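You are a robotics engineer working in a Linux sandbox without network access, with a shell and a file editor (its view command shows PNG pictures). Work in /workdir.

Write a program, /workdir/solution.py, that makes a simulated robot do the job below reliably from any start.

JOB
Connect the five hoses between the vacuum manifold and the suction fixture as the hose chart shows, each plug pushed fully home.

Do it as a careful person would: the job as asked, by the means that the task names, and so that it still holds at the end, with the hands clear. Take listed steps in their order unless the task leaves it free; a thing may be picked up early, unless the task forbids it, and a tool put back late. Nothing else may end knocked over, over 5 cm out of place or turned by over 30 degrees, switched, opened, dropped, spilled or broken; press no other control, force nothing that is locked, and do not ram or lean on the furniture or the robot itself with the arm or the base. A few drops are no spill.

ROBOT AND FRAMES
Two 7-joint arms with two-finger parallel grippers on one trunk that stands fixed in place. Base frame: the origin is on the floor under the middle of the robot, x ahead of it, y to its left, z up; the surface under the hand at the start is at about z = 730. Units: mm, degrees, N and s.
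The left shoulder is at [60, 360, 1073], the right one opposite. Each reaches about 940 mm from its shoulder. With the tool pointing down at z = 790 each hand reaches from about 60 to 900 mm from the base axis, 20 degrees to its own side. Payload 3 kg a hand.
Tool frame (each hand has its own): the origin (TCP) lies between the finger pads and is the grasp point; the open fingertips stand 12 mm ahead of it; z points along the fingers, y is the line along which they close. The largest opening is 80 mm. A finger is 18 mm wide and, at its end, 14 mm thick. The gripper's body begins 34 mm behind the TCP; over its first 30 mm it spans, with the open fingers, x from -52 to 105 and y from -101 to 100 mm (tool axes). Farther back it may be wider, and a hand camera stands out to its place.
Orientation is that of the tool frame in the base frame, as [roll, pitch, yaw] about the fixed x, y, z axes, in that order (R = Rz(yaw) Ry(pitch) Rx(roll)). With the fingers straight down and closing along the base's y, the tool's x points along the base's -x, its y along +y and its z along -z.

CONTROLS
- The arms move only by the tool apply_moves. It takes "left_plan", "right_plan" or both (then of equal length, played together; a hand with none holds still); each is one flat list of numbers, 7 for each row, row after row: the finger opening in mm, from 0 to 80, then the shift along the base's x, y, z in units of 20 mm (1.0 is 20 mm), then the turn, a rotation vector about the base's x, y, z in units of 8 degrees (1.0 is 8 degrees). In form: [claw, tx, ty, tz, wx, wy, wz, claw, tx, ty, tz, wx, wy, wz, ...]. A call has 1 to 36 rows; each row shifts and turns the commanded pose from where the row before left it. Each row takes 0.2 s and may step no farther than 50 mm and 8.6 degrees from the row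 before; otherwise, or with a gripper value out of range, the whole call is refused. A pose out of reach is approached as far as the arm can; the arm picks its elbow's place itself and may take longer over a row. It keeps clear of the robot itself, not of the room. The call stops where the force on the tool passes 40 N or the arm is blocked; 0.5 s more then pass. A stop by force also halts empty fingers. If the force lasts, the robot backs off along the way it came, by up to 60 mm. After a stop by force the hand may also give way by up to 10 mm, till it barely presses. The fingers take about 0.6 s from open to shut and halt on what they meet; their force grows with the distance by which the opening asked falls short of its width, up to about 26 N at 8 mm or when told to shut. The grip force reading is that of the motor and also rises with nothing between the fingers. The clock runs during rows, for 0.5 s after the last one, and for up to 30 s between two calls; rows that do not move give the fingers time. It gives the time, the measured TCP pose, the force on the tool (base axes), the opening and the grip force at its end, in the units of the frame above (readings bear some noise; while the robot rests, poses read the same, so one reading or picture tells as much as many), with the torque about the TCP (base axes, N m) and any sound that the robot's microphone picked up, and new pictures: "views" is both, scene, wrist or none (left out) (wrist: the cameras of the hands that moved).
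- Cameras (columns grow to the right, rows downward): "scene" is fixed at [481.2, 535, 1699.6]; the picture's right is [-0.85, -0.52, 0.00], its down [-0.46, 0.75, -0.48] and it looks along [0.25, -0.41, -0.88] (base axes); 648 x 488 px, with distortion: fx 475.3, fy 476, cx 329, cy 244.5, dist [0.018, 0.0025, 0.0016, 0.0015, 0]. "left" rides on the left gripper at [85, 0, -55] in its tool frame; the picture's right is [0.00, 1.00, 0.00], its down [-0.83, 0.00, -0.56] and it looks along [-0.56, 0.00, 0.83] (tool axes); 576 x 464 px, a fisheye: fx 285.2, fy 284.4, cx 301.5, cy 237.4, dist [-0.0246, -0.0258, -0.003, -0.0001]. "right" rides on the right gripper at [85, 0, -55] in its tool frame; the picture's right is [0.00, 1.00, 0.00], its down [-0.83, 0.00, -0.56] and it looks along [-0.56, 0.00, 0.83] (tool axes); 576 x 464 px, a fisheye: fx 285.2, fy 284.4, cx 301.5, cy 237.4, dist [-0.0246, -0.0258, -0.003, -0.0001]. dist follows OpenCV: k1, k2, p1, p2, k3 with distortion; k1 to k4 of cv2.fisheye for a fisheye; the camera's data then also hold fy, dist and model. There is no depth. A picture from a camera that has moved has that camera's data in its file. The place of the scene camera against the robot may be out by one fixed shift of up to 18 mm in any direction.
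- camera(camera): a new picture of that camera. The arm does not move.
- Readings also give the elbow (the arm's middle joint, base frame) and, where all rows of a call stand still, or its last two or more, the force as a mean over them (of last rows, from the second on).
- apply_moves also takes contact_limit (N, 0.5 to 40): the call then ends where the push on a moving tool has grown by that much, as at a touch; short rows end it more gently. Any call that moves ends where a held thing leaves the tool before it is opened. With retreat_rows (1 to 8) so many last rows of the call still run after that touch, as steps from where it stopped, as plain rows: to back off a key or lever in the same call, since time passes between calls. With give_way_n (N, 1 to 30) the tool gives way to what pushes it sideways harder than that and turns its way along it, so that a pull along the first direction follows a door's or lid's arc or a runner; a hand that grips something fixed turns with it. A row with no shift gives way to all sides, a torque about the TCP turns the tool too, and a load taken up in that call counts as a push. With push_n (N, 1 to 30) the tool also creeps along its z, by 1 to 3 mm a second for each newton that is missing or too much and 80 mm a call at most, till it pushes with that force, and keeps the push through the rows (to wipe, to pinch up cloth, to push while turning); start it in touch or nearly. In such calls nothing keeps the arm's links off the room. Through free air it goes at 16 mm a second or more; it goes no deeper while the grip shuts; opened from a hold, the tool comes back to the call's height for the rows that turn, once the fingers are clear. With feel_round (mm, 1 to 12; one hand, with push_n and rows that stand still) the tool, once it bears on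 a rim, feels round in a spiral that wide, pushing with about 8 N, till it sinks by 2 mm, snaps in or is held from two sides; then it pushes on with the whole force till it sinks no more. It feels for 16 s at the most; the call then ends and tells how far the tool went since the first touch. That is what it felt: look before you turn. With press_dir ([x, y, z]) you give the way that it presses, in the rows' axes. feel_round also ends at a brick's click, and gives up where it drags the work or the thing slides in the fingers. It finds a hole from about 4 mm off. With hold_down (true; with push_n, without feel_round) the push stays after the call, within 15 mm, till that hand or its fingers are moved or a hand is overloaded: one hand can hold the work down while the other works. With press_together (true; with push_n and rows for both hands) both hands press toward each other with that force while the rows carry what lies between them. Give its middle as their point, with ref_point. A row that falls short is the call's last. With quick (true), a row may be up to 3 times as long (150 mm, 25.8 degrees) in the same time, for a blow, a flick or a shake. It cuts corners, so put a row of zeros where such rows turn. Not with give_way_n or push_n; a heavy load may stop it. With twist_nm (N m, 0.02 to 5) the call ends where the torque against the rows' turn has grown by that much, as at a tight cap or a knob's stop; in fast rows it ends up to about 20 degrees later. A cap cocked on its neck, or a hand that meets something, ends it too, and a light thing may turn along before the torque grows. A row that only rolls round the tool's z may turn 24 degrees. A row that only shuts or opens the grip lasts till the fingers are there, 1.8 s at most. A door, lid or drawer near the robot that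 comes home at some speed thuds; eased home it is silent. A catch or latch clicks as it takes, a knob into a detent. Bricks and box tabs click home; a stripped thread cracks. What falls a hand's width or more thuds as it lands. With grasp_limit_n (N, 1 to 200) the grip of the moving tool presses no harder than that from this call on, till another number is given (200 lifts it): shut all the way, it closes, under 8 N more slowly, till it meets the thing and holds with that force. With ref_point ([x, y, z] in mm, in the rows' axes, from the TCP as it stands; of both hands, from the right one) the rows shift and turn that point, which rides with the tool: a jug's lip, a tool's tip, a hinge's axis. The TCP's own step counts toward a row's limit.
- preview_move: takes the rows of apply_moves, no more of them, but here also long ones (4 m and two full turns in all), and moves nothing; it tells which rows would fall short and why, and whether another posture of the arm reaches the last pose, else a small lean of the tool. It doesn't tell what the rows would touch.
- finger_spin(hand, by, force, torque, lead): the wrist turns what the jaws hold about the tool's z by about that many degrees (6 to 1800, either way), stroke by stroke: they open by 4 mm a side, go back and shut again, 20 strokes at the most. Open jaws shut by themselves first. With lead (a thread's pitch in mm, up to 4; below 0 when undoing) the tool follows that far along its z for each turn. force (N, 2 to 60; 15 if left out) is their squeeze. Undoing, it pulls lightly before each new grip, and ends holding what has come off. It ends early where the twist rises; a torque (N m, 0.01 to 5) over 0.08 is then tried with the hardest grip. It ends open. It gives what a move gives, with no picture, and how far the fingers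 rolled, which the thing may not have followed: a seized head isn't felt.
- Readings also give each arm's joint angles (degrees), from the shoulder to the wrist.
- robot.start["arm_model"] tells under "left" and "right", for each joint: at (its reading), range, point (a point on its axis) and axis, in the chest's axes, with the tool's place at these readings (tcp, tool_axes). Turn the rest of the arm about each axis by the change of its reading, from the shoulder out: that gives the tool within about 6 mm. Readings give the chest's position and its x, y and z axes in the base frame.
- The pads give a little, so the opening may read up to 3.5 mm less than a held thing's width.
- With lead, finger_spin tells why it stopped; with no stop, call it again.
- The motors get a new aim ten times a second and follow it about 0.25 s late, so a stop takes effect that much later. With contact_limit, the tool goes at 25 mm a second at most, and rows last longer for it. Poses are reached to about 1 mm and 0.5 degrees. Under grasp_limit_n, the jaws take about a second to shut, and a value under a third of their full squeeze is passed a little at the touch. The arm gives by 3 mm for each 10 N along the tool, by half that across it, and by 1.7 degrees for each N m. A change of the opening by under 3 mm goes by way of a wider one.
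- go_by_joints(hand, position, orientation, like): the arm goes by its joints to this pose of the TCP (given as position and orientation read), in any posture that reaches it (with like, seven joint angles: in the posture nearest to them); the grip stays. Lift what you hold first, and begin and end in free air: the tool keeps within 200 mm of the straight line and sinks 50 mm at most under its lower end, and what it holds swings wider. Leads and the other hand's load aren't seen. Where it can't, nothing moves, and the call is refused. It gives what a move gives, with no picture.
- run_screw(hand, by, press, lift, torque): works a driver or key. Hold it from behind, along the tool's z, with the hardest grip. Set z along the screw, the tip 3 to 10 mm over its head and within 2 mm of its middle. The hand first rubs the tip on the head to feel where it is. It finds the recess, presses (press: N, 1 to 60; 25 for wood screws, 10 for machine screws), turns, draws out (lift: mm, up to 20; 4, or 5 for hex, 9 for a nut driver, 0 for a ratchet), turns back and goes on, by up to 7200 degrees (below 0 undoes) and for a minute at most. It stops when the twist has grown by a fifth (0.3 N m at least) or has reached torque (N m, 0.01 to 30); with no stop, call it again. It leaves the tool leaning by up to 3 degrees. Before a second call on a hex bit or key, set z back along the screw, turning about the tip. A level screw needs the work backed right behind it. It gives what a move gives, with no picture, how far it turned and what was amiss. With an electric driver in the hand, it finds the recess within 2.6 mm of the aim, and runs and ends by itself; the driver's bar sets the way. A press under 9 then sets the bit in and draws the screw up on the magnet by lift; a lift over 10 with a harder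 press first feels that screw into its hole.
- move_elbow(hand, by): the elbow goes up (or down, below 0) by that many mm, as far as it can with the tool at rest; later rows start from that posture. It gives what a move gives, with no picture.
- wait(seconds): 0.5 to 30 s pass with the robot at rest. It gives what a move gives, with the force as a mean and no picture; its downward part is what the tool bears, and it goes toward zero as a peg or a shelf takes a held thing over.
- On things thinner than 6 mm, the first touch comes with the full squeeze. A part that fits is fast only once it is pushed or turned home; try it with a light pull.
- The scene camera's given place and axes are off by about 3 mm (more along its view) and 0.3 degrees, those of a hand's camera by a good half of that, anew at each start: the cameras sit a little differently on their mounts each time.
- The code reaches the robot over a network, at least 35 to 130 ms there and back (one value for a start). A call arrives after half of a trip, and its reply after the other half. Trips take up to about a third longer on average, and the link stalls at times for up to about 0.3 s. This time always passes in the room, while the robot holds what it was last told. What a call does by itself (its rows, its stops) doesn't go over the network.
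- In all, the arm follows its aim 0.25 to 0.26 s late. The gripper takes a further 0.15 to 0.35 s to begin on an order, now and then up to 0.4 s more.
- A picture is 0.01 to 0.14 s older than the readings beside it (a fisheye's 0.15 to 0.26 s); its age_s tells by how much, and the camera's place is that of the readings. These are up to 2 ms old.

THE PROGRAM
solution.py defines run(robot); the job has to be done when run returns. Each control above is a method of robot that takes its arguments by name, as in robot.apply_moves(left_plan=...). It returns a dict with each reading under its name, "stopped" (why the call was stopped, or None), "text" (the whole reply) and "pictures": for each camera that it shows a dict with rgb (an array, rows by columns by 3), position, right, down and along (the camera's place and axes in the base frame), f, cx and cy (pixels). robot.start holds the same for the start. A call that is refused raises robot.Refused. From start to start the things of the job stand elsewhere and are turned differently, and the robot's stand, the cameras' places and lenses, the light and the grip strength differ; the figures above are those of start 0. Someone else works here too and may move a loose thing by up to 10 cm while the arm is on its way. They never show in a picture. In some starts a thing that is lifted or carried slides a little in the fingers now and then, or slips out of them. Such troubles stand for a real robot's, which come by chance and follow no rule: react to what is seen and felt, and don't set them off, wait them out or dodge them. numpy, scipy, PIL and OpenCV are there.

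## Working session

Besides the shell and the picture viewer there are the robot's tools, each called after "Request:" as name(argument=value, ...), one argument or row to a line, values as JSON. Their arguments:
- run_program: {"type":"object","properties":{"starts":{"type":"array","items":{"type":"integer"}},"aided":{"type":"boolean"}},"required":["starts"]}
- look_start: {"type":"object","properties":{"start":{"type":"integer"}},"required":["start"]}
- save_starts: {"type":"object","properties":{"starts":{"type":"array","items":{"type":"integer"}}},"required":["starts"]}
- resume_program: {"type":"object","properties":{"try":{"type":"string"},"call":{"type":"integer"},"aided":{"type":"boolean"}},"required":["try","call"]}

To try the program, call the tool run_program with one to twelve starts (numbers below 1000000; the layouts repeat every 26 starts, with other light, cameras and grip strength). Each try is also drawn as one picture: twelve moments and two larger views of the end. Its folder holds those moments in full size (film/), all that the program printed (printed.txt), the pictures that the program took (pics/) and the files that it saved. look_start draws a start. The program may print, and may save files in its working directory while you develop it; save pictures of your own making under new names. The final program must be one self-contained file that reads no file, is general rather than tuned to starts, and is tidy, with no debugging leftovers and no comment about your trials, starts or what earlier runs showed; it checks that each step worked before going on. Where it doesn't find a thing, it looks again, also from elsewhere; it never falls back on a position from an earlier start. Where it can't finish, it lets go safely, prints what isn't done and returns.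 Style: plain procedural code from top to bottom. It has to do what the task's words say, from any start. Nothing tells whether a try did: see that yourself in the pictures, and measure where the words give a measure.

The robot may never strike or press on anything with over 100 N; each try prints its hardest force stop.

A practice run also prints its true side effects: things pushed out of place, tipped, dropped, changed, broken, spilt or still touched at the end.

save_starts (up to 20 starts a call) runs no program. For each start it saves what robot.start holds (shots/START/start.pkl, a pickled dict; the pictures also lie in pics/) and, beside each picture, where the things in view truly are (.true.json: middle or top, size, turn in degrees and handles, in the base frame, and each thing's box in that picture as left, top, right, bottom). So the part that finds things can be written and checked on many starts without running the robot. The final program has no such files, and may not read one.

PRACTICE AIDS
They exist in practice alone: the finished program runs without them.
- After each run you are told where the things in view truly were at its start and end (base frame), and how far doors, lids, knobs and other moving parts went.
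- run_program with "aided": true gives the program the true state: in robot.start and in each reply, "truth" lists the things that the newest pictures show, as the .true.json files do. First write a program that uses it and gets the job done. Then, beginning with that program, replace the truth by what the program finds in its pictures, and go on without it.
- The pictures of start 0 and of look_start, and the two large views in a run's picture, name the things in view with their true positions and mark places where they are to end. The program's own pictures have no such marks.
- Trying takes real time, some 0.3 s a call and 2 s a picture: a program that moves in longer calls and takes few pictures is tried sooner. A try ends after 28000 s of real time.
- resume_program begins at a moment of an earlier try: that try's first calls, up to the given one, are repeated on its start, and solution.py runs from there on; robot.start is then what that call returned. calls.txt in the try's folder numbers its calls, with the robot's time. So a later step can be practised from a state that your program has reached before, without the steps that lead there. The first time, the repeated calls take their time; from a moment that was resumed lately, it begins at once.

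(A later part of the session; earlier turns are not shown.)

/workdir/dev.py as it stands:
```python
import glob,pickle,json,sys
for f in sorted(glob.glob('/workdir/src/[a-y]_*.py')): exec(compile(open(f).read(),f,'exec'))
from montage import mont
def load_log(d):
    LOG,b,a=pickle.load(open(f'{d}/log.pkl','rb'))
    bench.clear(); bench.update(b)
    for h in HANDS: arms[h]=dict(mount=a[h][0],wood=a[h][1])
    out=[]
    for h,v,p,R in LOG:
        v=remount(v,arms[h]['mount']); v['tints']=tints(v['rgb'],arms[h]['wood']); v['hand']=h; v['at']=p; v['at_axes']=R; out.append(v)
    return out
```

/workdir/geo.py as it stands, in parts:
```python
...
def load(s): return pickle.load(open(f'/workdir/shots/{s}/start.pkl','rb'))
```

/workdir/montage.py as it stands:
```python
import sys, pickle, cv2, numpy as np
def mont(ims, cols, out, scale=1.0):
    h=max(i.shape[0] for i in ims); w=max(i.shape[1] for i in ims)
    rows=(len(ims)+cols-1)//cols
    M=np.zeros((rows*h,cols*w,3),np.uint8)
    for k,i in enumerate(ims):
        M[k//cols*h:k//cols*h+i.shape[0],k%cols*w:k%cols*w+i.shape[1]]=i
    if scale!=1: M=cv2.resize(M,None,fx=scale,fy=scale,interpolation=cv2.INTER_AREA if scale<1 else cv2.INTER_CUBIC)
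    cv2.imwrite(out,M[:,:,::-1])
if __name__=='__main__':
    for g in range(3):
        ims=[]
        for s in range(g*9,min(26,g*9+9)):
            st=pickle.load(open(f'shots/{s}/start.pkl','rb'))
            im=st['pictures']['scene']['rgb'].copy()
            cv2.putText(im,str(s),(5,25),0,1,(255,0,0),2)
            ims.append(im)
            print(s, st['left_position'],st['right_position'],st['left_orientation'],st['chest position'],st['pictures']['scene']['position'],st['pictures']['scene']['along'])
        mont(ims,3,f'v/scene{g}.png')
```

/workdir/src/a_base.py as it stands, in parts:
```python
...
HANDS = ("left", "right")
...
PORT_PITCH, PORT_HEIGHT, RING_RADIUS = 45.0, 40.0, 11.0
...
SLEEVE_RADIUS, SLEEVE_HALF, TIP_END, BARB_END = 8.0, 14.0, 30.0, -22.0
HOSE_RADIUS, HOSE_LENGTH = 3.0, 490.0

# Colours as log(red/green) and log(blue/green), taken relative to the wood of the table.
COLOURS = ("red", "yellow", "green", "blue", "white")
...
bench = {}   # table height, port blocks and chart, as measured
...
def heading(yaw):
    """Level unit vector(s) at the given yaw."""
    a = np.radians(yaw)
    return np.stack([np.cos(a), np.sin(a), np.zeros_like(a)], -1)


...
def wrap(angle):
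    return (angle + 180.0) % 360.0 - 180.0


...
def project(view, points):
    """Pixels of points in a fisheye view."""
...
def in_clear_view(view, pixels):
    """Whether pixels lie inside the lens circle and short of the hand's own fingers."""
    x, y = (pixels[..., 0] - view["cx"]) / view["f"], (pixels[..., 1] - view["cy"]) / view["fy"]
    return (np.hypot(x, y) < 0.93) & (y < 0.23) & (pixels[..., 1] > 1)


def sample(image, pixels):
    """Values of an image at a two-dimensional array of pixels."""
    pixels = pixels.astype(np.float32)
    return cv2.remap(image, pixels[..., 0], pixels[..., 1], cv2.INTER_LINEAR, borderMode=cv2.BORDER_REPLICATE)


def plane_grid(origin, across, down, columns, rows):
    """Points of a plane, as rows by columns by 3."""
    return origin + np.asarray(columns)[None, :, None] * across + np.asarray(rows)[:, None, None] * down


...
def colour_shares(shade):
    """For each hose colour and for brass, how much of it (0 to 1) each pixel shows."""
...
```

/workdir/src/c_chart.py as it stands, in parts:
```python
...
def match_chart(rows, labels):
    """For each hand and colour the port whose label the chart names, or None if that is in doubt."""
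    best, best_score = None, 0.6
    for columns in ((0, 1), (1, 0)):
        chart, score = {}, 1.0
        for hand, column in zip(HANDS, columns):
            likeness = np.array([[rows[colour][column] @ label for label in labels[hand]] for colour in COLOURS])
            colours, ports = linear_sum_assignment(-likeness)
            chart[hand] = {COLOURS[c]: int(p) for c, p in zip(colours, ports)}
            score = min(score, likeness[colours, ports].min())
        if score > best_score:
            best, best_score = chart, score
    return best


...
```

View /workdir/v/a.png

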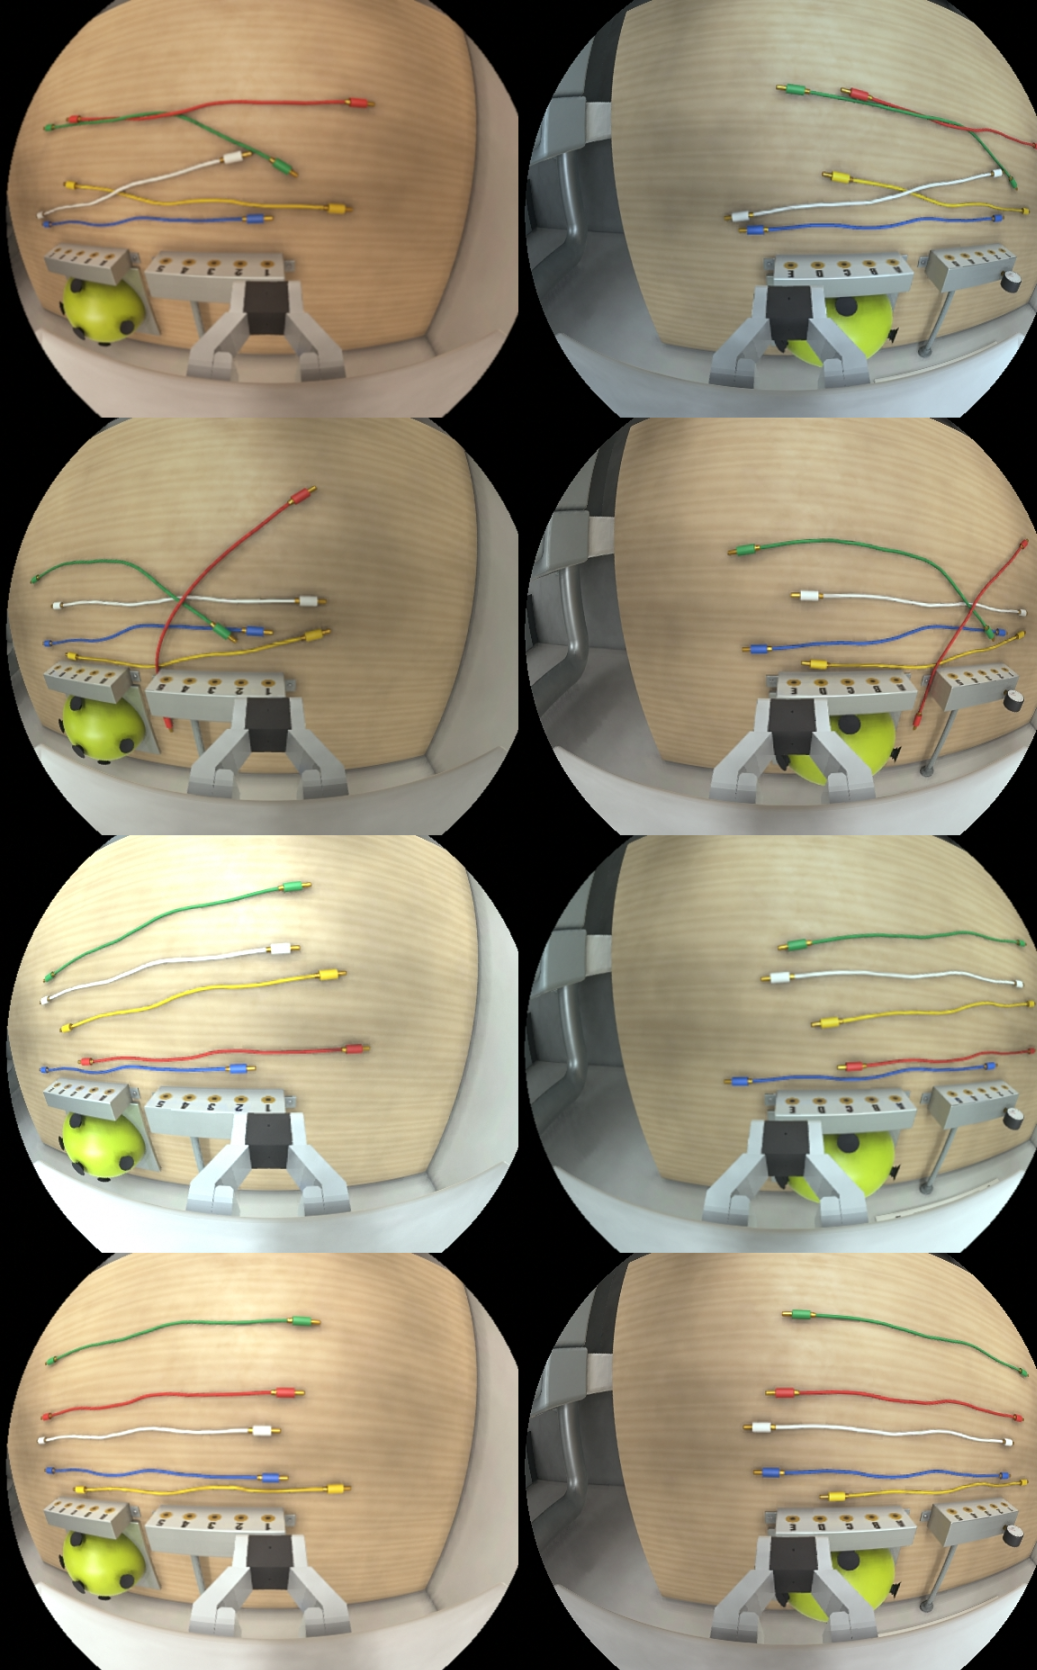

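```bash
cd /workdir && ls runs/004_start0/pics/*.png runs/005_start0/pics/*.png | xargs -n1 basename | tr '\n' ' '; cat e3.py; python3 - <<'E'
import glob,cv2
from montage import mont
fs=sorted(glob.glob('runs/005_start0/pics/*left.png'))
print(fs)
ims=[cv2.imread(f)[:,:,::-1][120:400,150:450] for f in fs[1:9]]
mont(ims,4,'v/a.png',1.2)
E
```

```text
000_left.png 000_right.png 000_scene.png 006_left.png 008_left.png 011_left.png 029_left.png 032_right.png 049_right.png 050_left.png 063_right.png 000_left.png 000_right.png 000_scene.png 012_right.png 015_right.png 017_right.png 022_left.png 023_right.png 026_right.png 027_left.png 031_right.png 047_right.png def fine(robot,h,p,R=None,tag=''):
    for i in range(3):
        go(robot,h,p,R,still=2,tag=tag)
        if np.linalg.norm(pose(h)[0]-p)<0.4: break
def run(robot):
    note(robot.start,'start')
    T=18
    go(robot,'left',[542,398,830],ori(92,T),o=30)
    fine(robot,'left',[542,398,760],ori(92,T))
    go(robot,'left',[542,398,738],ori(92,T),contact_limit=4,step=5)
    p,R=pose('left')
    grip(robot,'left',0)
    go(robot,'right',[720,330,790],ori(160,10),still=3) if 0 else None
    p,R=pose('left')
    off=R.T@(np.array([542,408,738.])-p); print('off',off)
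    go(robot,'left',p+[0,0,80])
    go(robot,'left',[640,166,850],ori(0,T),still=3)
    go(robot,'right',[620,0,890],ori(90,35),still=3)
    r=snap(robot,'right','a1'); print(truth(r,'red hose plug'))
    go(robot,'right',[640,0,960],ori(90,35),still=3)
    r=snap(robot,'right','a2')
    go(robot,'right',[770,-40,840],ori(80,25),still=3)
    r=snap(robot,'right','a3')
    R=ori(0,T)
    def tcp(x): return np.array([x-26,166.7,768.5])-R@off
    fine(robot,'left',tcp(802),R)
    r=snap(robot,'left','a4'); print(truth(r,'red hose plug'))
    r=snap(robot,'right','a5'); print(truth(r,'red hose plug'))
    S['h']='left'
    r=note(robot.apply_moves(left_plan=[0]*7*5,push_n=15,feel_round=4,press_dir=[1,0,0]),'feel',full=True)
    r=snap(robot,'right','a6'); print(truth(r,'red hose plug'))
    r=snap(robot,'left','a7'); print(truth(r,'red hose plug'))
    for i in range(8):
        r=note(robot.apply_moves(left_plan=[0,0.1,0,0,0,0,0]+[0]*14),'in %d'%i)
        if 'click' in r['text']: print(r['text'])
        if np.linalg.norm(r['left_force'])>20: break
    r=snap(robot,'right','a8'); print(truth(r,'red hose plug'))
    for i in range(12):
        r=note(robot.apply_moves(left_plan=[0,-0.1,0,0,0,0,0]+[0]*14),'out %d'%i)
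        if r['left_force'][0]>16 : break
    r=snap(robot,'right','a9'); print(truth(r,'red hose plug'))
['runs/005_start0/pics/000_left.png', 'runs/005_start0/pics/022_left.png', 'runs/005_start0/pics/027_left.png']
```

View /workdir/v/a.png

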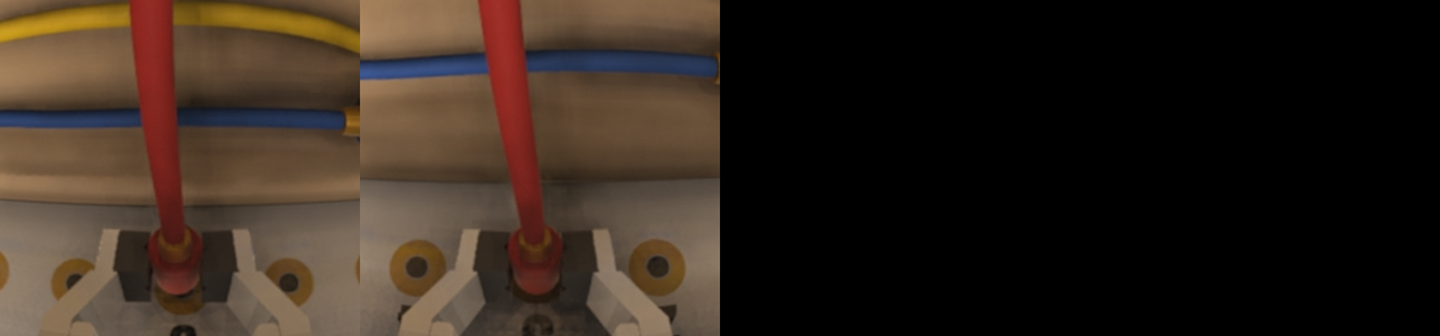

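```bash
cd /workdir && cat > src/d_table.py <<'E'

# ---------------------------------------------------------------- what lies on the table

def block_frame(hand, points):
    """Depth behind the block's face, way to the left of its middle and height over the table."""
    block = bench[hand]
    offset = np.asarray(points) - block["middle"]
    return np.stack([offset @ heading(block["yaw"]), offset @ heading(block["yaw"] + 90.0), offset[..., 2] + PORT_HEIGHT], -1)


def behind_furniture(eye, points):
    """Whether the way from the eye to each point runs through the blocks or what stands by them."""
    hidden = np.zeros(points.shape[:-1], bool)
    for hand in HANDS:
        start = block_frame(hand, eye)
        way = block_frame(hand, points) - start + 1e-6
        for low, high in FURNITURE[hand]:
            first, second = (np.subtract(low, 4.0) - start) / way, (np.add(high, 4.0) - start) / way
            enter, leave = np.minimum(first, second).max(-1), np.maximum(first, second).min(-1)
            hidden |= (enter < leave) & (enter < 1) & (leave > 0)
    return hidden


def enlarged(coarse, factor, shape):
    """A layer that was worked out at every factor-th point, for all points."""
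    v, u = np.mgrid[:shape[0], :shape[1]]
    return sample(coarse.astype(np.float32), np.stack([u, v], -1) / factor)


def table_map(views, corner, size):
    """A plan of the table, 1 mm to a cell, with each cell from the view that sees it most steeply."""
    corner = np.array([corner[0], corner[1], bench["table"] + SLEEVE_RADIUS])
    points = plane_grid(corner, heading(90.0), heading(0.0), np.arange(size[1]), np.arange(size[0]))
    shade, steepest = np.zeros(points.shape, np.float32), np.zeros(size, np.float32)
    eyes = np.zeros(points.shape, np.float32)
    for view in views:
        pixels = project(view, points)
        seen = in_clear_view(view, pixels) & (enlarged(behind_furniture(view["eye"], points[::2, ::2]), 2, size) < 0.5)
        raw = sample(view["tints"], pixels)
        coarse = np.where(seen[::5, ::5, None], raw[::5, ::5], 0)
        ground = enlarged(ndimage.median_filter(coarse, (11, 11, 1)), 5, size)
        seen &= ndimage.minimum_filter(np.hypot(ground[..., 0], ground[..., 1]) < 0.2, 9)
        steepness = seen * (view["eye"][2] - corner[2]) / np.linalg.norm(points - view["eye"], axis=-1)
        better = steepness > np.maximum(steepest, 0.35)
        shade[better], steepest[better], eyes[better] = (raw - ground)[better], steepness[better], view["eye"]
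    layers = colour_shares(shade)
    return dict(layers, corner=corner, seen=(steepest > 0).astype(np.float32), eyes=eyes)


def lookup(table, layer, points):
    """Values of one layer of the plan at points; 0 off the plan."""
    cells = np.moveaxis(np.asarray(points)[..., :2] - table["corner"][:2], -1, 0)
    return ndimage.map_coordinates(table[layer], cells.reshape(2, -1), order=1).reshape(cells.shape[1:])


def strip(place, yaw, along, across):
    """A level grid of points about a place, so far along the yaw and so far to the left of it."""
    yaw = np.asarray(yaw, float)[..., None, None]
    return (np.asarray(place)[..., None, None, :] + np.asarray(along, float)[:, None, None] * heading(yaw)
            + np.asarray(across, float)[None, :, None] * heading(yaw + 90.0))


def fit_plug(table, colour, place):
    """Place, yaw and likeness (0 to 1) of the plug whose sleeve lies about there."""
    along, across = np.arange(-24.0, 24.1, 1.5), np.arange(-13.5, 13.6, 1.5)
    sight = place - table["eyes"][tuple((place - table["corner"])[:2].astype(int))]
    sight /= -sight[2]

    def outline(yaw):
        slant = np.abs([sight @ heading(yaw), sight @ heading(yaw + 90.0)])
        width = SLEEVE_RADIUS * np.hypot(1, slant[1])
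        length = SLEEVE_HALF + SLEEVE_RADIUS * slant[0] * np.sqrt(np.clip(1 - (across / width) ** 2, 0, 1))
        inside = np.minimum(length - np.abs(along)[:, None], width - np.abs(across))
        return 1 / (1 + np.exp(-inside / 0.9))

    weight = np.where((np.abs(along)[:, None] > SLEEVE_HALF + 1) & (np.abs(across) < 6), 0.3, 1.0)

    def errors(x):
        found = lookup(table, colour, strip([x[0], x[1], 0.0], x[2], along, across))
        return (weight * (found - outline(x[2]))).ravel()

    yaw = min(np.arange(0.0, 180.0, 15.0), key=lambda yaw: np.sum(errors([*place[:2], yaw]) ** 2))
    fit = least_squares(lambda x: errors(x + [*place[:2], yaw]), np.zeros(3), diff_step=None, x_scale=[1, 1, 4], max_nfev=25,
                        jac=lambda x: np.stack([errors(x + [*place[:2], yaw] + step) - errors(x + [*place[:2], yaw] - step)
                                                for step in np.eye(3) / 2], -1))
    place, yaw = place + [fit.x[0], fit.x[1], 0.0], yaw + fit.x[2]
    behind = [lookup(table, colour, strip(place, side, np.arange(-60, -33, 3), np.arange(-12, 13, 2))).max(1).mean()
              + 0.5 * lookup(table, "brass", strip(place, side, np.arange(24, 29, 2), [-2, 0, 2])).mean()
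              for side in (yaw, yaw + 180.0)]
    likeness = 1 - np.sum(fit.fun ** 2) / np.sum(outline(yaw) ** 2)
    return dict(colour=colour, place=place, yaw=float(wrap(yaw + 180.0 * (behind[1] > behind[0]))), likeness=likeness)


def find_plugs(table, colour):
    """The plugs of that colour on the plan, the clearest first."""
    disc = cv2.getStructuringElement(cv2.MORPH_ELLIPSE, (17, 17)).astype(np.float32)
    filled = cv2.filter2D(table[colour], -1, disc / disc.sum())
    plugs = []
    for _ in range(5):
        row, column = np.unravel_index(filled.argmax(), filled.shape)
        if filled[row, column] < 0.45:
            break
        plug = fit_plug(table, colour, table["corner"] + [row, column, 0])
        cv2.circle(filled, (int(column), int(row)), 24, 0, -1)
        if plug["likeness"] > 0.45 and all(np.linalg.norm(plug["place"] - other["place"]) > 14 for other in plugs):
            plugs.append(plug)
    return sorted(plugs, key=lambda plug: -plug["likeness"])


def trace_hose(table, colour, start, yaw, length=HOSE_LENGTH):
    """Points every 10 mm along the hose that leaves start toward yaw, as far as it can be followed."""
    table["ridge"] = cv2.GaussianBlur(table[colour], (0, 0), 1.5)
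    paths, yaws, scores = np.array([[start]], float), np.array([yaw], float), np.zeros(1)
    bends = np.arange(-24.0, 24.1, 4.0)
    best, best_score = paths[0], 0.0
    for _ in range(int(length / 10)):
        turned = yaws[:, None] + bends
        ahead = paths[:, -1, None, None] + heading(turned)[:, :, None] * np.array([3.3, 6.7, 10.0])[:, None]
        gain = lookup(table, "ridge", ahead).mean(2) - 0.25 * lookup(table, "seen", ahead).mean(2) - 0.05
        totals = scores[:, None] + gain - 0.3 * (bends / 24.0) ** 2
        order = np.argsort(-totals.ravel())
        ends = ahead[:, :, -1].reshape(-1, 3)
        _, first = np.unique(np.round(np.c_[ends[order, :2] / 2.0, turned.ravel()[order] / 8.0]), axis=0, return_index=True)
        keep = order[np.sort(first)[:60]]
        paths = np.concatenate([paths[keep // len(bends)], ends[keep, None]], 1)
        yaws, scores = turned.ravel()[keep], totals.ravel()[keep]
        if scores[0] > best_score:
            best, best_score = paths[0], scores[0]
        elif scores[0] < best_score - 2.5:
            break
    return best
E
python3 - <<'E'
import re
s=open('/workdir/src/a_base.py').read()
s=s.replace('''# Colours as log''','''# Boxes (depth behind the face, way to the left, height) of each block and of what stands by it.
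FURNITURE = {"left": [((0, -115, 0), (55, 115, 80)),        # manifold
                      ((15, -135, 0), (40, 135, 6)),        # its feet
                      ((12, 38, 0), (45, 92, 152)),         # gauge
                      ((55, -12, 0), (300, 12, 60))],       # supply pipe
             "right": [((0, -115, 0), (40, 115, 80)),       # port block of the fixture
                       ((10, -135, 0), (300, 135, 12)),     # base plate
                       ((45, -125, 0), (300, 125, 160))]}   # suction cups and workpiece

# Colours as log''')
open('/workdir/src/a_base.py','w').write(s)
E
cat >> dev.py <<'E'
PAL={'red':(255,40,40),'yellow':(255,230,0),'green':(0,200,60),'blue':(60,110,255),'white':(255,255,255),'brass':(170,90,0)}
def draw_table(T,plugs=(),traces=()):
    im=np.zeros(T['seen'].shape+(3,),np.float32)+T['seen'][...,None]*50
    for c,p in PAL.items(): im=im*(1-T[c][...,None])+T[c][...,None]*np.array(p)
    im=im.astype(np.uint8).copy()
    px=lambda p:(int(round(p[1]-T['corner'][1])),int(round(p[0]-T['corner'][0])))
    for p in plugs:
        c=strip(p['place'],p['yaw'],[-16,16],[-11,11])
        cv2.polylines(im,[np.array([px(c[0,0]),px(c[1,0]),px(p['place']+40*heading(p['yaw'])),px(c[1,1]),px(c[0,1])])],True,(255,0,255),1)
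    for t in traces:
        for q in t: cv2.circle(im,px(q),1,(0,0,0),-1)
    return im[::-1,::-1].copy()
def truth_of(s):
    return json.load(open(glob.glob(f'shots/{s%26}/pics/*scene.true.json')[0] if glob.glob(f'shots/{s%26}/pics/*scene.true.json') else glob.glob(f'shots/{s%26}/*scene.true.json')[0]))
E
ls shots/0 shots/0/pics; head -c 600 shots/0/pics/*scene.true.json
cat > t2.py <<'E'
exec(open('dev.py').read())
import time
ims=[]
for s in (0,2,7,8,10,13,20,21):
    V=load_log(f'runs/006_start{s}')
    t=time.time()
    T=table_map(V[11:13],bench['origin'][:2]-[520,600],(720,1300)); t1=time.time()
    P=[p for c in COLOURS for p in find_plugs(T,c)]; t2=time.time()
    tr=[trace_hose(T,p['colour'],p['place']+BARB_END*heading(p['yaw']),p['yaw']+180) for p in P]
    print(s,len(P),np.round([t1-t,t2-t1,time.time()-t2],1),[(p['colour'][0],round(p['likeness'],2),len(x)) for p,x in zip(P,tr)])
    ims.append(draw_table(T,P,tr))
mont(ims[:4],2,'v/a.png',0.7); mont(ims[4:],2,'v/b.png',0.7)
E
python3 t2.py
```

```text
shots/0:
pics
start.pkl

shots/0/pics:
000_left.json
000_left.png
000_left.true.json
000_right.json
000_right.png
000_right.true.json
000_scene.json
000_scene.png
000_scene.true.json
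{"time_s": 0.0, "things": [{"name": "red hose", "centre": [548.0, 139.0, 735.0], "corners": [[531.0, -104.0, 738.0], [543.0, 384.0, 738.0], [543.0, 384.0, 738.0], [531.0, -104.0, 738.0]], "top_z": 739.0, "box": [340, 310, 394, 404]}, {"name": "red hose plug", "centre": [542.0, 408.0, 738.0], "size": [16.0, 16.0, 52.0], "yaw": 2.0, "tilt": 90, "foot_top_z": [727.0, 749.0], "box": [327, 402, 344, 429]}, {"name": "red hose plug", "centre": [527.0, -127.0, 738.0], "size": [16.0, 16.0, 52.0], "yaw": 169.0, "tilt": 90, "foot_top_z": [727.0, 749.0]}, {"name": "yellow hose", "centre": [702.0, 111.0, 70 22 [3.4 2.  2.5] [('r', np.float64(0.95), 50), ('r', np.float64(0.94), 50), ('r', np.float64(0.53), 27), ('r', np.float64(0.51), 50), ('r', np.float64(0.51), 24), ('y', np.float64(0.97), 50), ('y', np.float64(0.96), 50), ('y', np.float64(0.57), 49), ('g', np.float64(0.97), 50), ('g', np.float64(0.97), 50), ('g', np.float64(0.5), 23), ('g', np.float64(0.46), 46), ('b', np.float64(0.98), 50), ('b', np.float64(0.97), 50), ('b', np.float64(0.53), 23), ('b', np.float64(0.51), 50), ('b', np.float64(0.5), 11), ('w', np.float64(0.97), 50), ('w', np.float64(0.95), 50), ('w', np.float64(0.6), 27), ('w', np.float64(0.59), 1), ('w', np.float64(0.51), 1)]
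2 23 [2.3 1.9 1.8] [('r', np.float64(0.95), 45), ('r', np.float64(0.54), 12), ('r', np.float64(0.54), 17), ('r', np.float64(0.54), 15), ('r', np.float64(0.52), 24), ('y', np.float64(0.95), 50), ('y', np.float64(0.94), 50), ('y', np.float64(0.6), 20), ('y', np.float64(0.53), 50), ('g', np.float64(0.98), 50), ('g', np.float64(0.96), 50), ('g', np.float64(0.5), 47), ('g', np.float64(0.5), 43), ('g', np.float64(0.48), 4), ('b', np.float64(0.98), 50), ('b', np.float64(0.98), 50), ('b', np.float64(0.53), 19), ('b', np.float64(0.52), 50), ('w', np.float64(0.97), 50), ('w', np.float64(0.96), 50), ('w', np.float64(0.59), 21), ('w', np.float64(0.53), 1), ('w', np.float64(0.51), 1)]
7 23 [1.7 2.2 2.7] [('r', np.float64(0.97), 50), ('r', np.float64(0.96), 50), ('r', np.float64(0.54), 22), ('r', np.float64(0.51), 50), ('r', np.float64(0.48), 46), ('y', np.float64(0.95), 50), ('y', np.float64(0.94), 50), ('y', np.float64(0.59), 49), ('g', np.float64(0.96), 50), ('g', np.float64(0.95), 50), ('g', np.float64(0.49), 12), ('g', np.float64(0.49), 49), ('g', np.float64(0.49), 48), ('b', np.float64(0.98), 50), ('b', np.float64(0.97), 50), ('b', np.float64(0.58), 37), ('b', np.float64(0.57), 42), ('b', np.float64(0.54), 46), ('w', np.float64(0.97), 50), ('w', np.float64(0.97), 50), ('w', np.float64(0.53), 1), ('w', np.float64(0.53), 1), ('w', np.float64(0.49), 1)]
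8 22 [2.3 2.1 2.5] [('r', np.float64(0.94), 50), ('r', np.float64(0.94), 50), ('r', np.float64(0.53), 16), ('r', np.float64(0.52), 50), ('r', np.float64(0.49), 46), ('y', np.float64(0.96), 50), ('y', np.float64(0.95), 50), ('y', np.float64(0.54), 8), ('g', np.float64(0.96), 50), ('g', np.float64(0.96), 50), ('g', np.float64(0.49), 29), ('g', np.float64(0.46), 31), ('b', np.float64(0.97), 50), ('b', np.float64(0.97), 50), ('b', np.float64(0.54), 50), ('b', np.float64(0.52), 50), ('b', np.float64(0.51), 20), ('w', np.float64(0.98), 49), ('w', np.float64(0.81), 50), ('w', np.float64(0.59), 1), ('w', np.float64(0.52), 1), ('w', np.float64(0.51), 1)]
10 22 [2.1 2.2 2.9] [('r', np.float64(0.97), 50), ('r', np.float64(0.96), 50), ('r', np.float64(0.52), 31), ('r', np.float64(0.52), 24), ('r', np.float64(0.5), 50), ('y', np.float64(0.96), 50), ('y', np.float64(0.94), 50), ('y', np.float64(0.58), 22), ('y', np.float64(0.53), 49), ('g', np.float64(0.97), 50), ('g', np.float64(0.96), 50), ('g', np.float64(0.57), 13), ('g', np.float64(0.48), 16), ('b', np.float64(0.96), 50), ('b', np.float64(0.96), 50), ('b', np.float64(0.58), 33), ('b', np.float64(0.52), 46), ('w', np.float64(0.96), 50), ('w', np.float64(0.96), 50), ('w', np.float64(0.59), 1), ('w', np.float64(0.58), 16), ('w', np.float64(0.54), 1)]
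13 22 [1.7 2.3 2.5] [('r', np.float64(0.96), 50), ('r', np.float64(0.95), 50), ('r', np.float64(0.55), 50), ('r', np.float64(0.54), 42), ('y', np.float64(0.97), 50), ('y', np.float64(0.95), 50), ('y', np.float64(0.57), 8), ('g', np.float64(0.97), 50), ('g', np.float64(0.97), 50), ('g', np.float64(0.49), 18), ('g', np.float64(0.48), 16), ('g', np.float64(0.45), 50), ('b', np.float64(0.98), 50), ('b', np.float64(0.98), 50), ('b', np.float64(0.52), 50), ('b', np.float64(0.51), 10), ('b', np.float64(0.5), 46), ('w', np.float64(0.97), 50), ('w', np.float64(0.96), 50), ('w', np.float64(0.62), 39), ('w', np.float64(0.57), 1), ('w', np.float64(0.52), 1)]
20 24 [1.5 1.6 2.2] [('r', np.float64(0.96), 50), ('r', np.float64(0.95), 50), ('r', np.float64(0.53), 31), ('r', np.float64(0.52), 50), ('r', np.float64(0.51), 49), ('y', np.float64(0.97), 50), ('y', np.float64(0.95), 50), ('y', np.float64(0.61), 25), ('y', np.float64(0.61), 50), ('y', np.float64(0.59), 50), ('g', np.float64(0.94), 50), ('g', np.float64(0.94), 50), ('g', np.float64(0.53), 20), ('g', np.float64(0.5), 49), ('b', np.float64(0.99), 50), ('b', np.float64(0.98), 50), ('b', np.float64(0.57), 24), ('b', np.float64(0.56), 21), ('b', np.float64(0.53), 35), ('w', np.float64(0.98), 50), ('w', np.float64(0.95), 50), ('w', np.float64(0.54), 1), ('w', np.float64(0.53), 1), ('w', np.float64(0.52), 1)]
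21 24 [1.4 1.4 1.8] [('r', np.float64(0.98), 50), ('r', np.float64(0.97), 50), ('r', np.float64(0.49), 10), ('r', np.float64(0.49), 47), ('y', np.float64(0.97), 50), ('y', np.float64(0.96), 50), ('y', np.float64(0.58), 12), ('y', np.float64(0.56), 50), ('y', np.float64(0.55), 20), ('g', np.float64(0.97), 50), ('g', np.float64(0.97), 50), ('g', np.float64(0.48), 19), ('g', np.float64(0.47), 49), ('g', np.float64(0.46), 46), ('b', np.float64(0.99), 50), ('b', np.float64(0.98), 50), ('b', np.float64(0.53), 50), ('b', np.float64(0.53), 43), ('b', np.float64(0.52), 47), ('w', np.float64(0.99), 50), ('w', np.float64(0.98), 50), ('w', np.float64(0.53), 1), ('w', np.float64(0.51), 1), ('w', np.float64(0.5), 1)]
```

View /workdir/v/a.png

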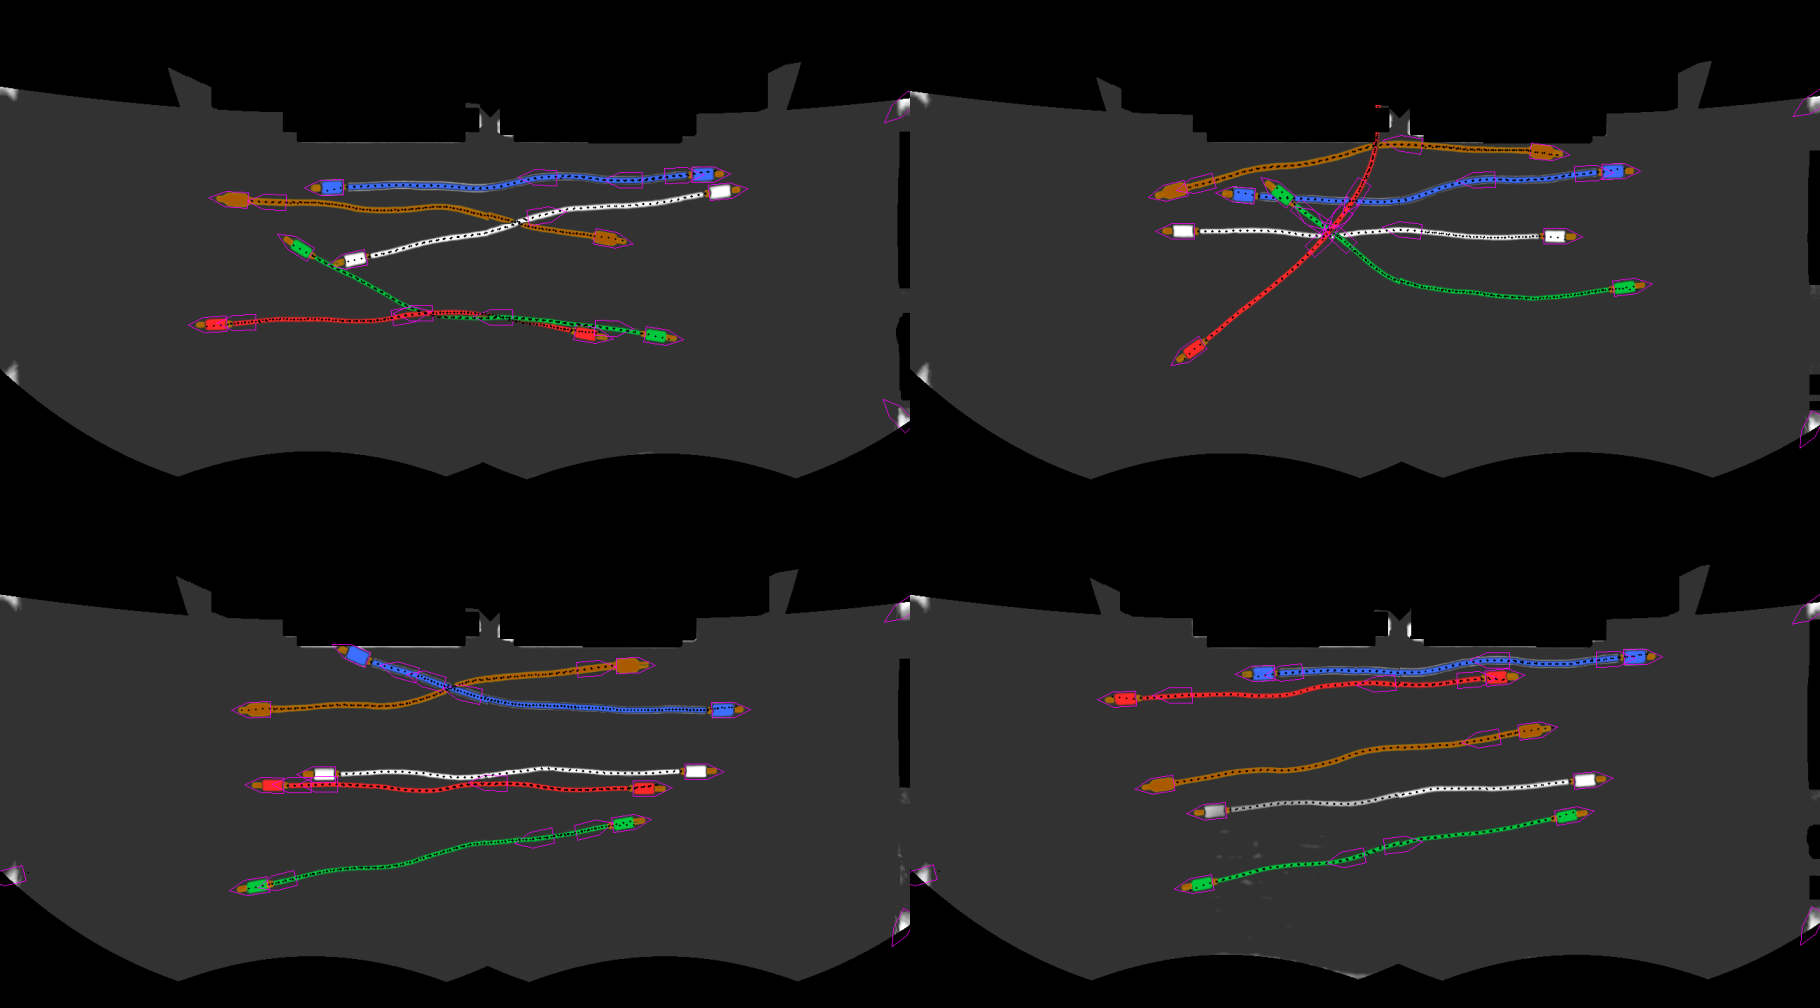

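```bash
cd /workdir && sed -i 's/plug\["likeness"\] > 0.45/plug["likeness"] > 0.66/; s/if filled\[row, column\] < 0.45/if filled[row, column] < 0.5/' src/d_table.py && cat > t2.py <<'E'
exec(open('dev.py').read())
np.set_printoptions(precision=2,suppress=True,linewidth=200)
E={c:[] for c in COLOURS}
for s in (0,2,7,8,10,13,20,21):
    V=load_log(f'runs/006_start{s}')
    T=table_map(V[11:13],bench['origin'][:2]-[520,600],(720,1300))
    P=[p for c in COLOURS for p in find_plugs(T,c)]
    tr=[t for f in glob.glob(f'shots/{s}/pics/*.true.json') for t in json.load(open(f))['things'] if 'plug' in t['name']]
    for p in P:
        c=min([np.array(t['centre']) for t in tr if t['name'].startswith(p['colour'])],key=lambda c:np.linalg.norm(c-p['place']))
        e=p['place']+4*heading(p['yaw'])-c
        E[p['colour']].append((e@heading(p['yaw']),e@heading(p['yaw']+90)))
        if p['colour'] in('yellow',) :
            v=V[11] if p['place'][1]>bench['origin'][1] else V[12]
            q=strip(p['place'],p['yaw'],[-50,0,23],[0])
            print(s,sample(v['tints'],project(v,q)).ravel())
    print(s,len(P),bench['table'].round(1))
for c in E: print(c,np.array(E[c]).T.round(1))
E
python3 t2.py
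```

```text
0 [-0.   -0.69 -0.01  0.02 -0.88  0.02  0.13 -0.59 -0.4 ]
0 [-0.01 -0.75  0.19 -0.08 -0.81  0.41  0.01 -0.33  0.23]
0 10 730.4
2 [ 0.02 -0.29 -0.39 -0.05 -0.79  0.26 -0.03 -0.38  0.27]
2 [ 0.04 -0.87 -0.06  0.02 -0.76  0.12  0.1  -0.53 -0.05]
2 9 730.3
7 [ 0.03 -0.66 -0.14  0.03 -0.97  0.01  0.08 -0.52 -0.15]
7 [ 0.01 -0.72 -0.08 -0.09 -0.71  0.52 -0.04 -0.26  0.39]
7 10 727.9
8 [-0.02 -0.78  0.14 -0.06 -0.78  0.18  0.09 -0.46 -0.06]
8 [ 0.   -0.62  0.27 -0.05 -0.66  0.51  0.03 -0.38  0.36]
8 10 728.6
10 [ 0.03 -0.82  0.03  0.03 -0.87  0.1   0.11 -0.57 -0.2 ]
10 [-0.34  0.63 -0.3  -0.04 -0.72  0.42 -0.01 -0.46  0.37]
10 10 730.0
13 [ 0.03 -0.68  0.19  0.03 -0.92  0.24  0.11 -0.51 -0.02]
13 [-0.01 -0.43 -0.2  -0.07 -0.68  0.39  0.06 -0.53  0.1 ]
13 10 730.3
20 [ 0.02 -0.87  0.08  0.02 -0.99  0.26  0.1  -0.58 -0.22]
20 [ 0.01 -0.53  0.01 -0.04 -0.86  0.49 -0.01 -0.48  0.35]
20 10 730.7
21 [ 0.   -0.7   0.02 -0.06 -0.82  0.18  0.09 -0.5  -0.19]
21 [ 0.   -0.48 -0.04 -0.11 -0.75  0.46 -0.02 -0.19  0.26]
21 10 730.5
red [[-0.3  2.  -0.2 -0.3  1.5 -1.1  3.2 -0.4  0.9 -1.2  2.8 -0.6  0.8  0.9 -0.3]
 [ 0.5  0.3 -0.1 -0.9  1.5 -0.3  1.5 -0.6  1.1 -0.5  1.4  1.  -0.9 -0.1  0.2]]
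yellow [[ 1.  -0.4  0.4 -0.2  1.3 -0.5  0.5 -0.2  0.9 -0.7  2.6 -2.2 -0.2  0.9 -0.1  0.4]
 [ 0.   0.9  1.   0.1  1.4 -1.4  1.6 -0.6  1.3 -0.7  0.4 -0.6 -0.   0.9  0.6  0.4]]
green [[ 0.2 -0.1  0.4  1.3 -1.1  2.5  0.1  0.7 -0.2  0.6  1.5 -0.1  0.2  1.1  0.9  0.5]
 [ 0.1  0.9 -4.1  0.2 -1.2  1.1 -0.2  1.7  1.6 -0.2  0.9 -0.5  0.5 -1.2  0.2 -0.1]]
blue [[-0.3  0.6 -0.9  1.8  0.5  1.1  1.5  0.5  1.4 -1.2 -0.4  2.4  1.1  0.1 -0.5  1.2]
 [-0.3  1.1  0.   0.4  0.7 -0.8 -0.6  1.1  0.7  0.4  1.  -0.1  0.5 -0.4  0.4 -0.1]]
white [[-0.2  1.9  0.5  0.7  0.4  0.9  0.   0.2  0.9 -0.2  0.3 -0.   1.   0.7 -0.8  1.8]
 [ 0.2  0.5  0.7 -0.2  1.8 -1.6 -0.6  0.9  0.2  0.9  0.3 -0.8  0.2 -0.2 -0.3 -0. ]]
```

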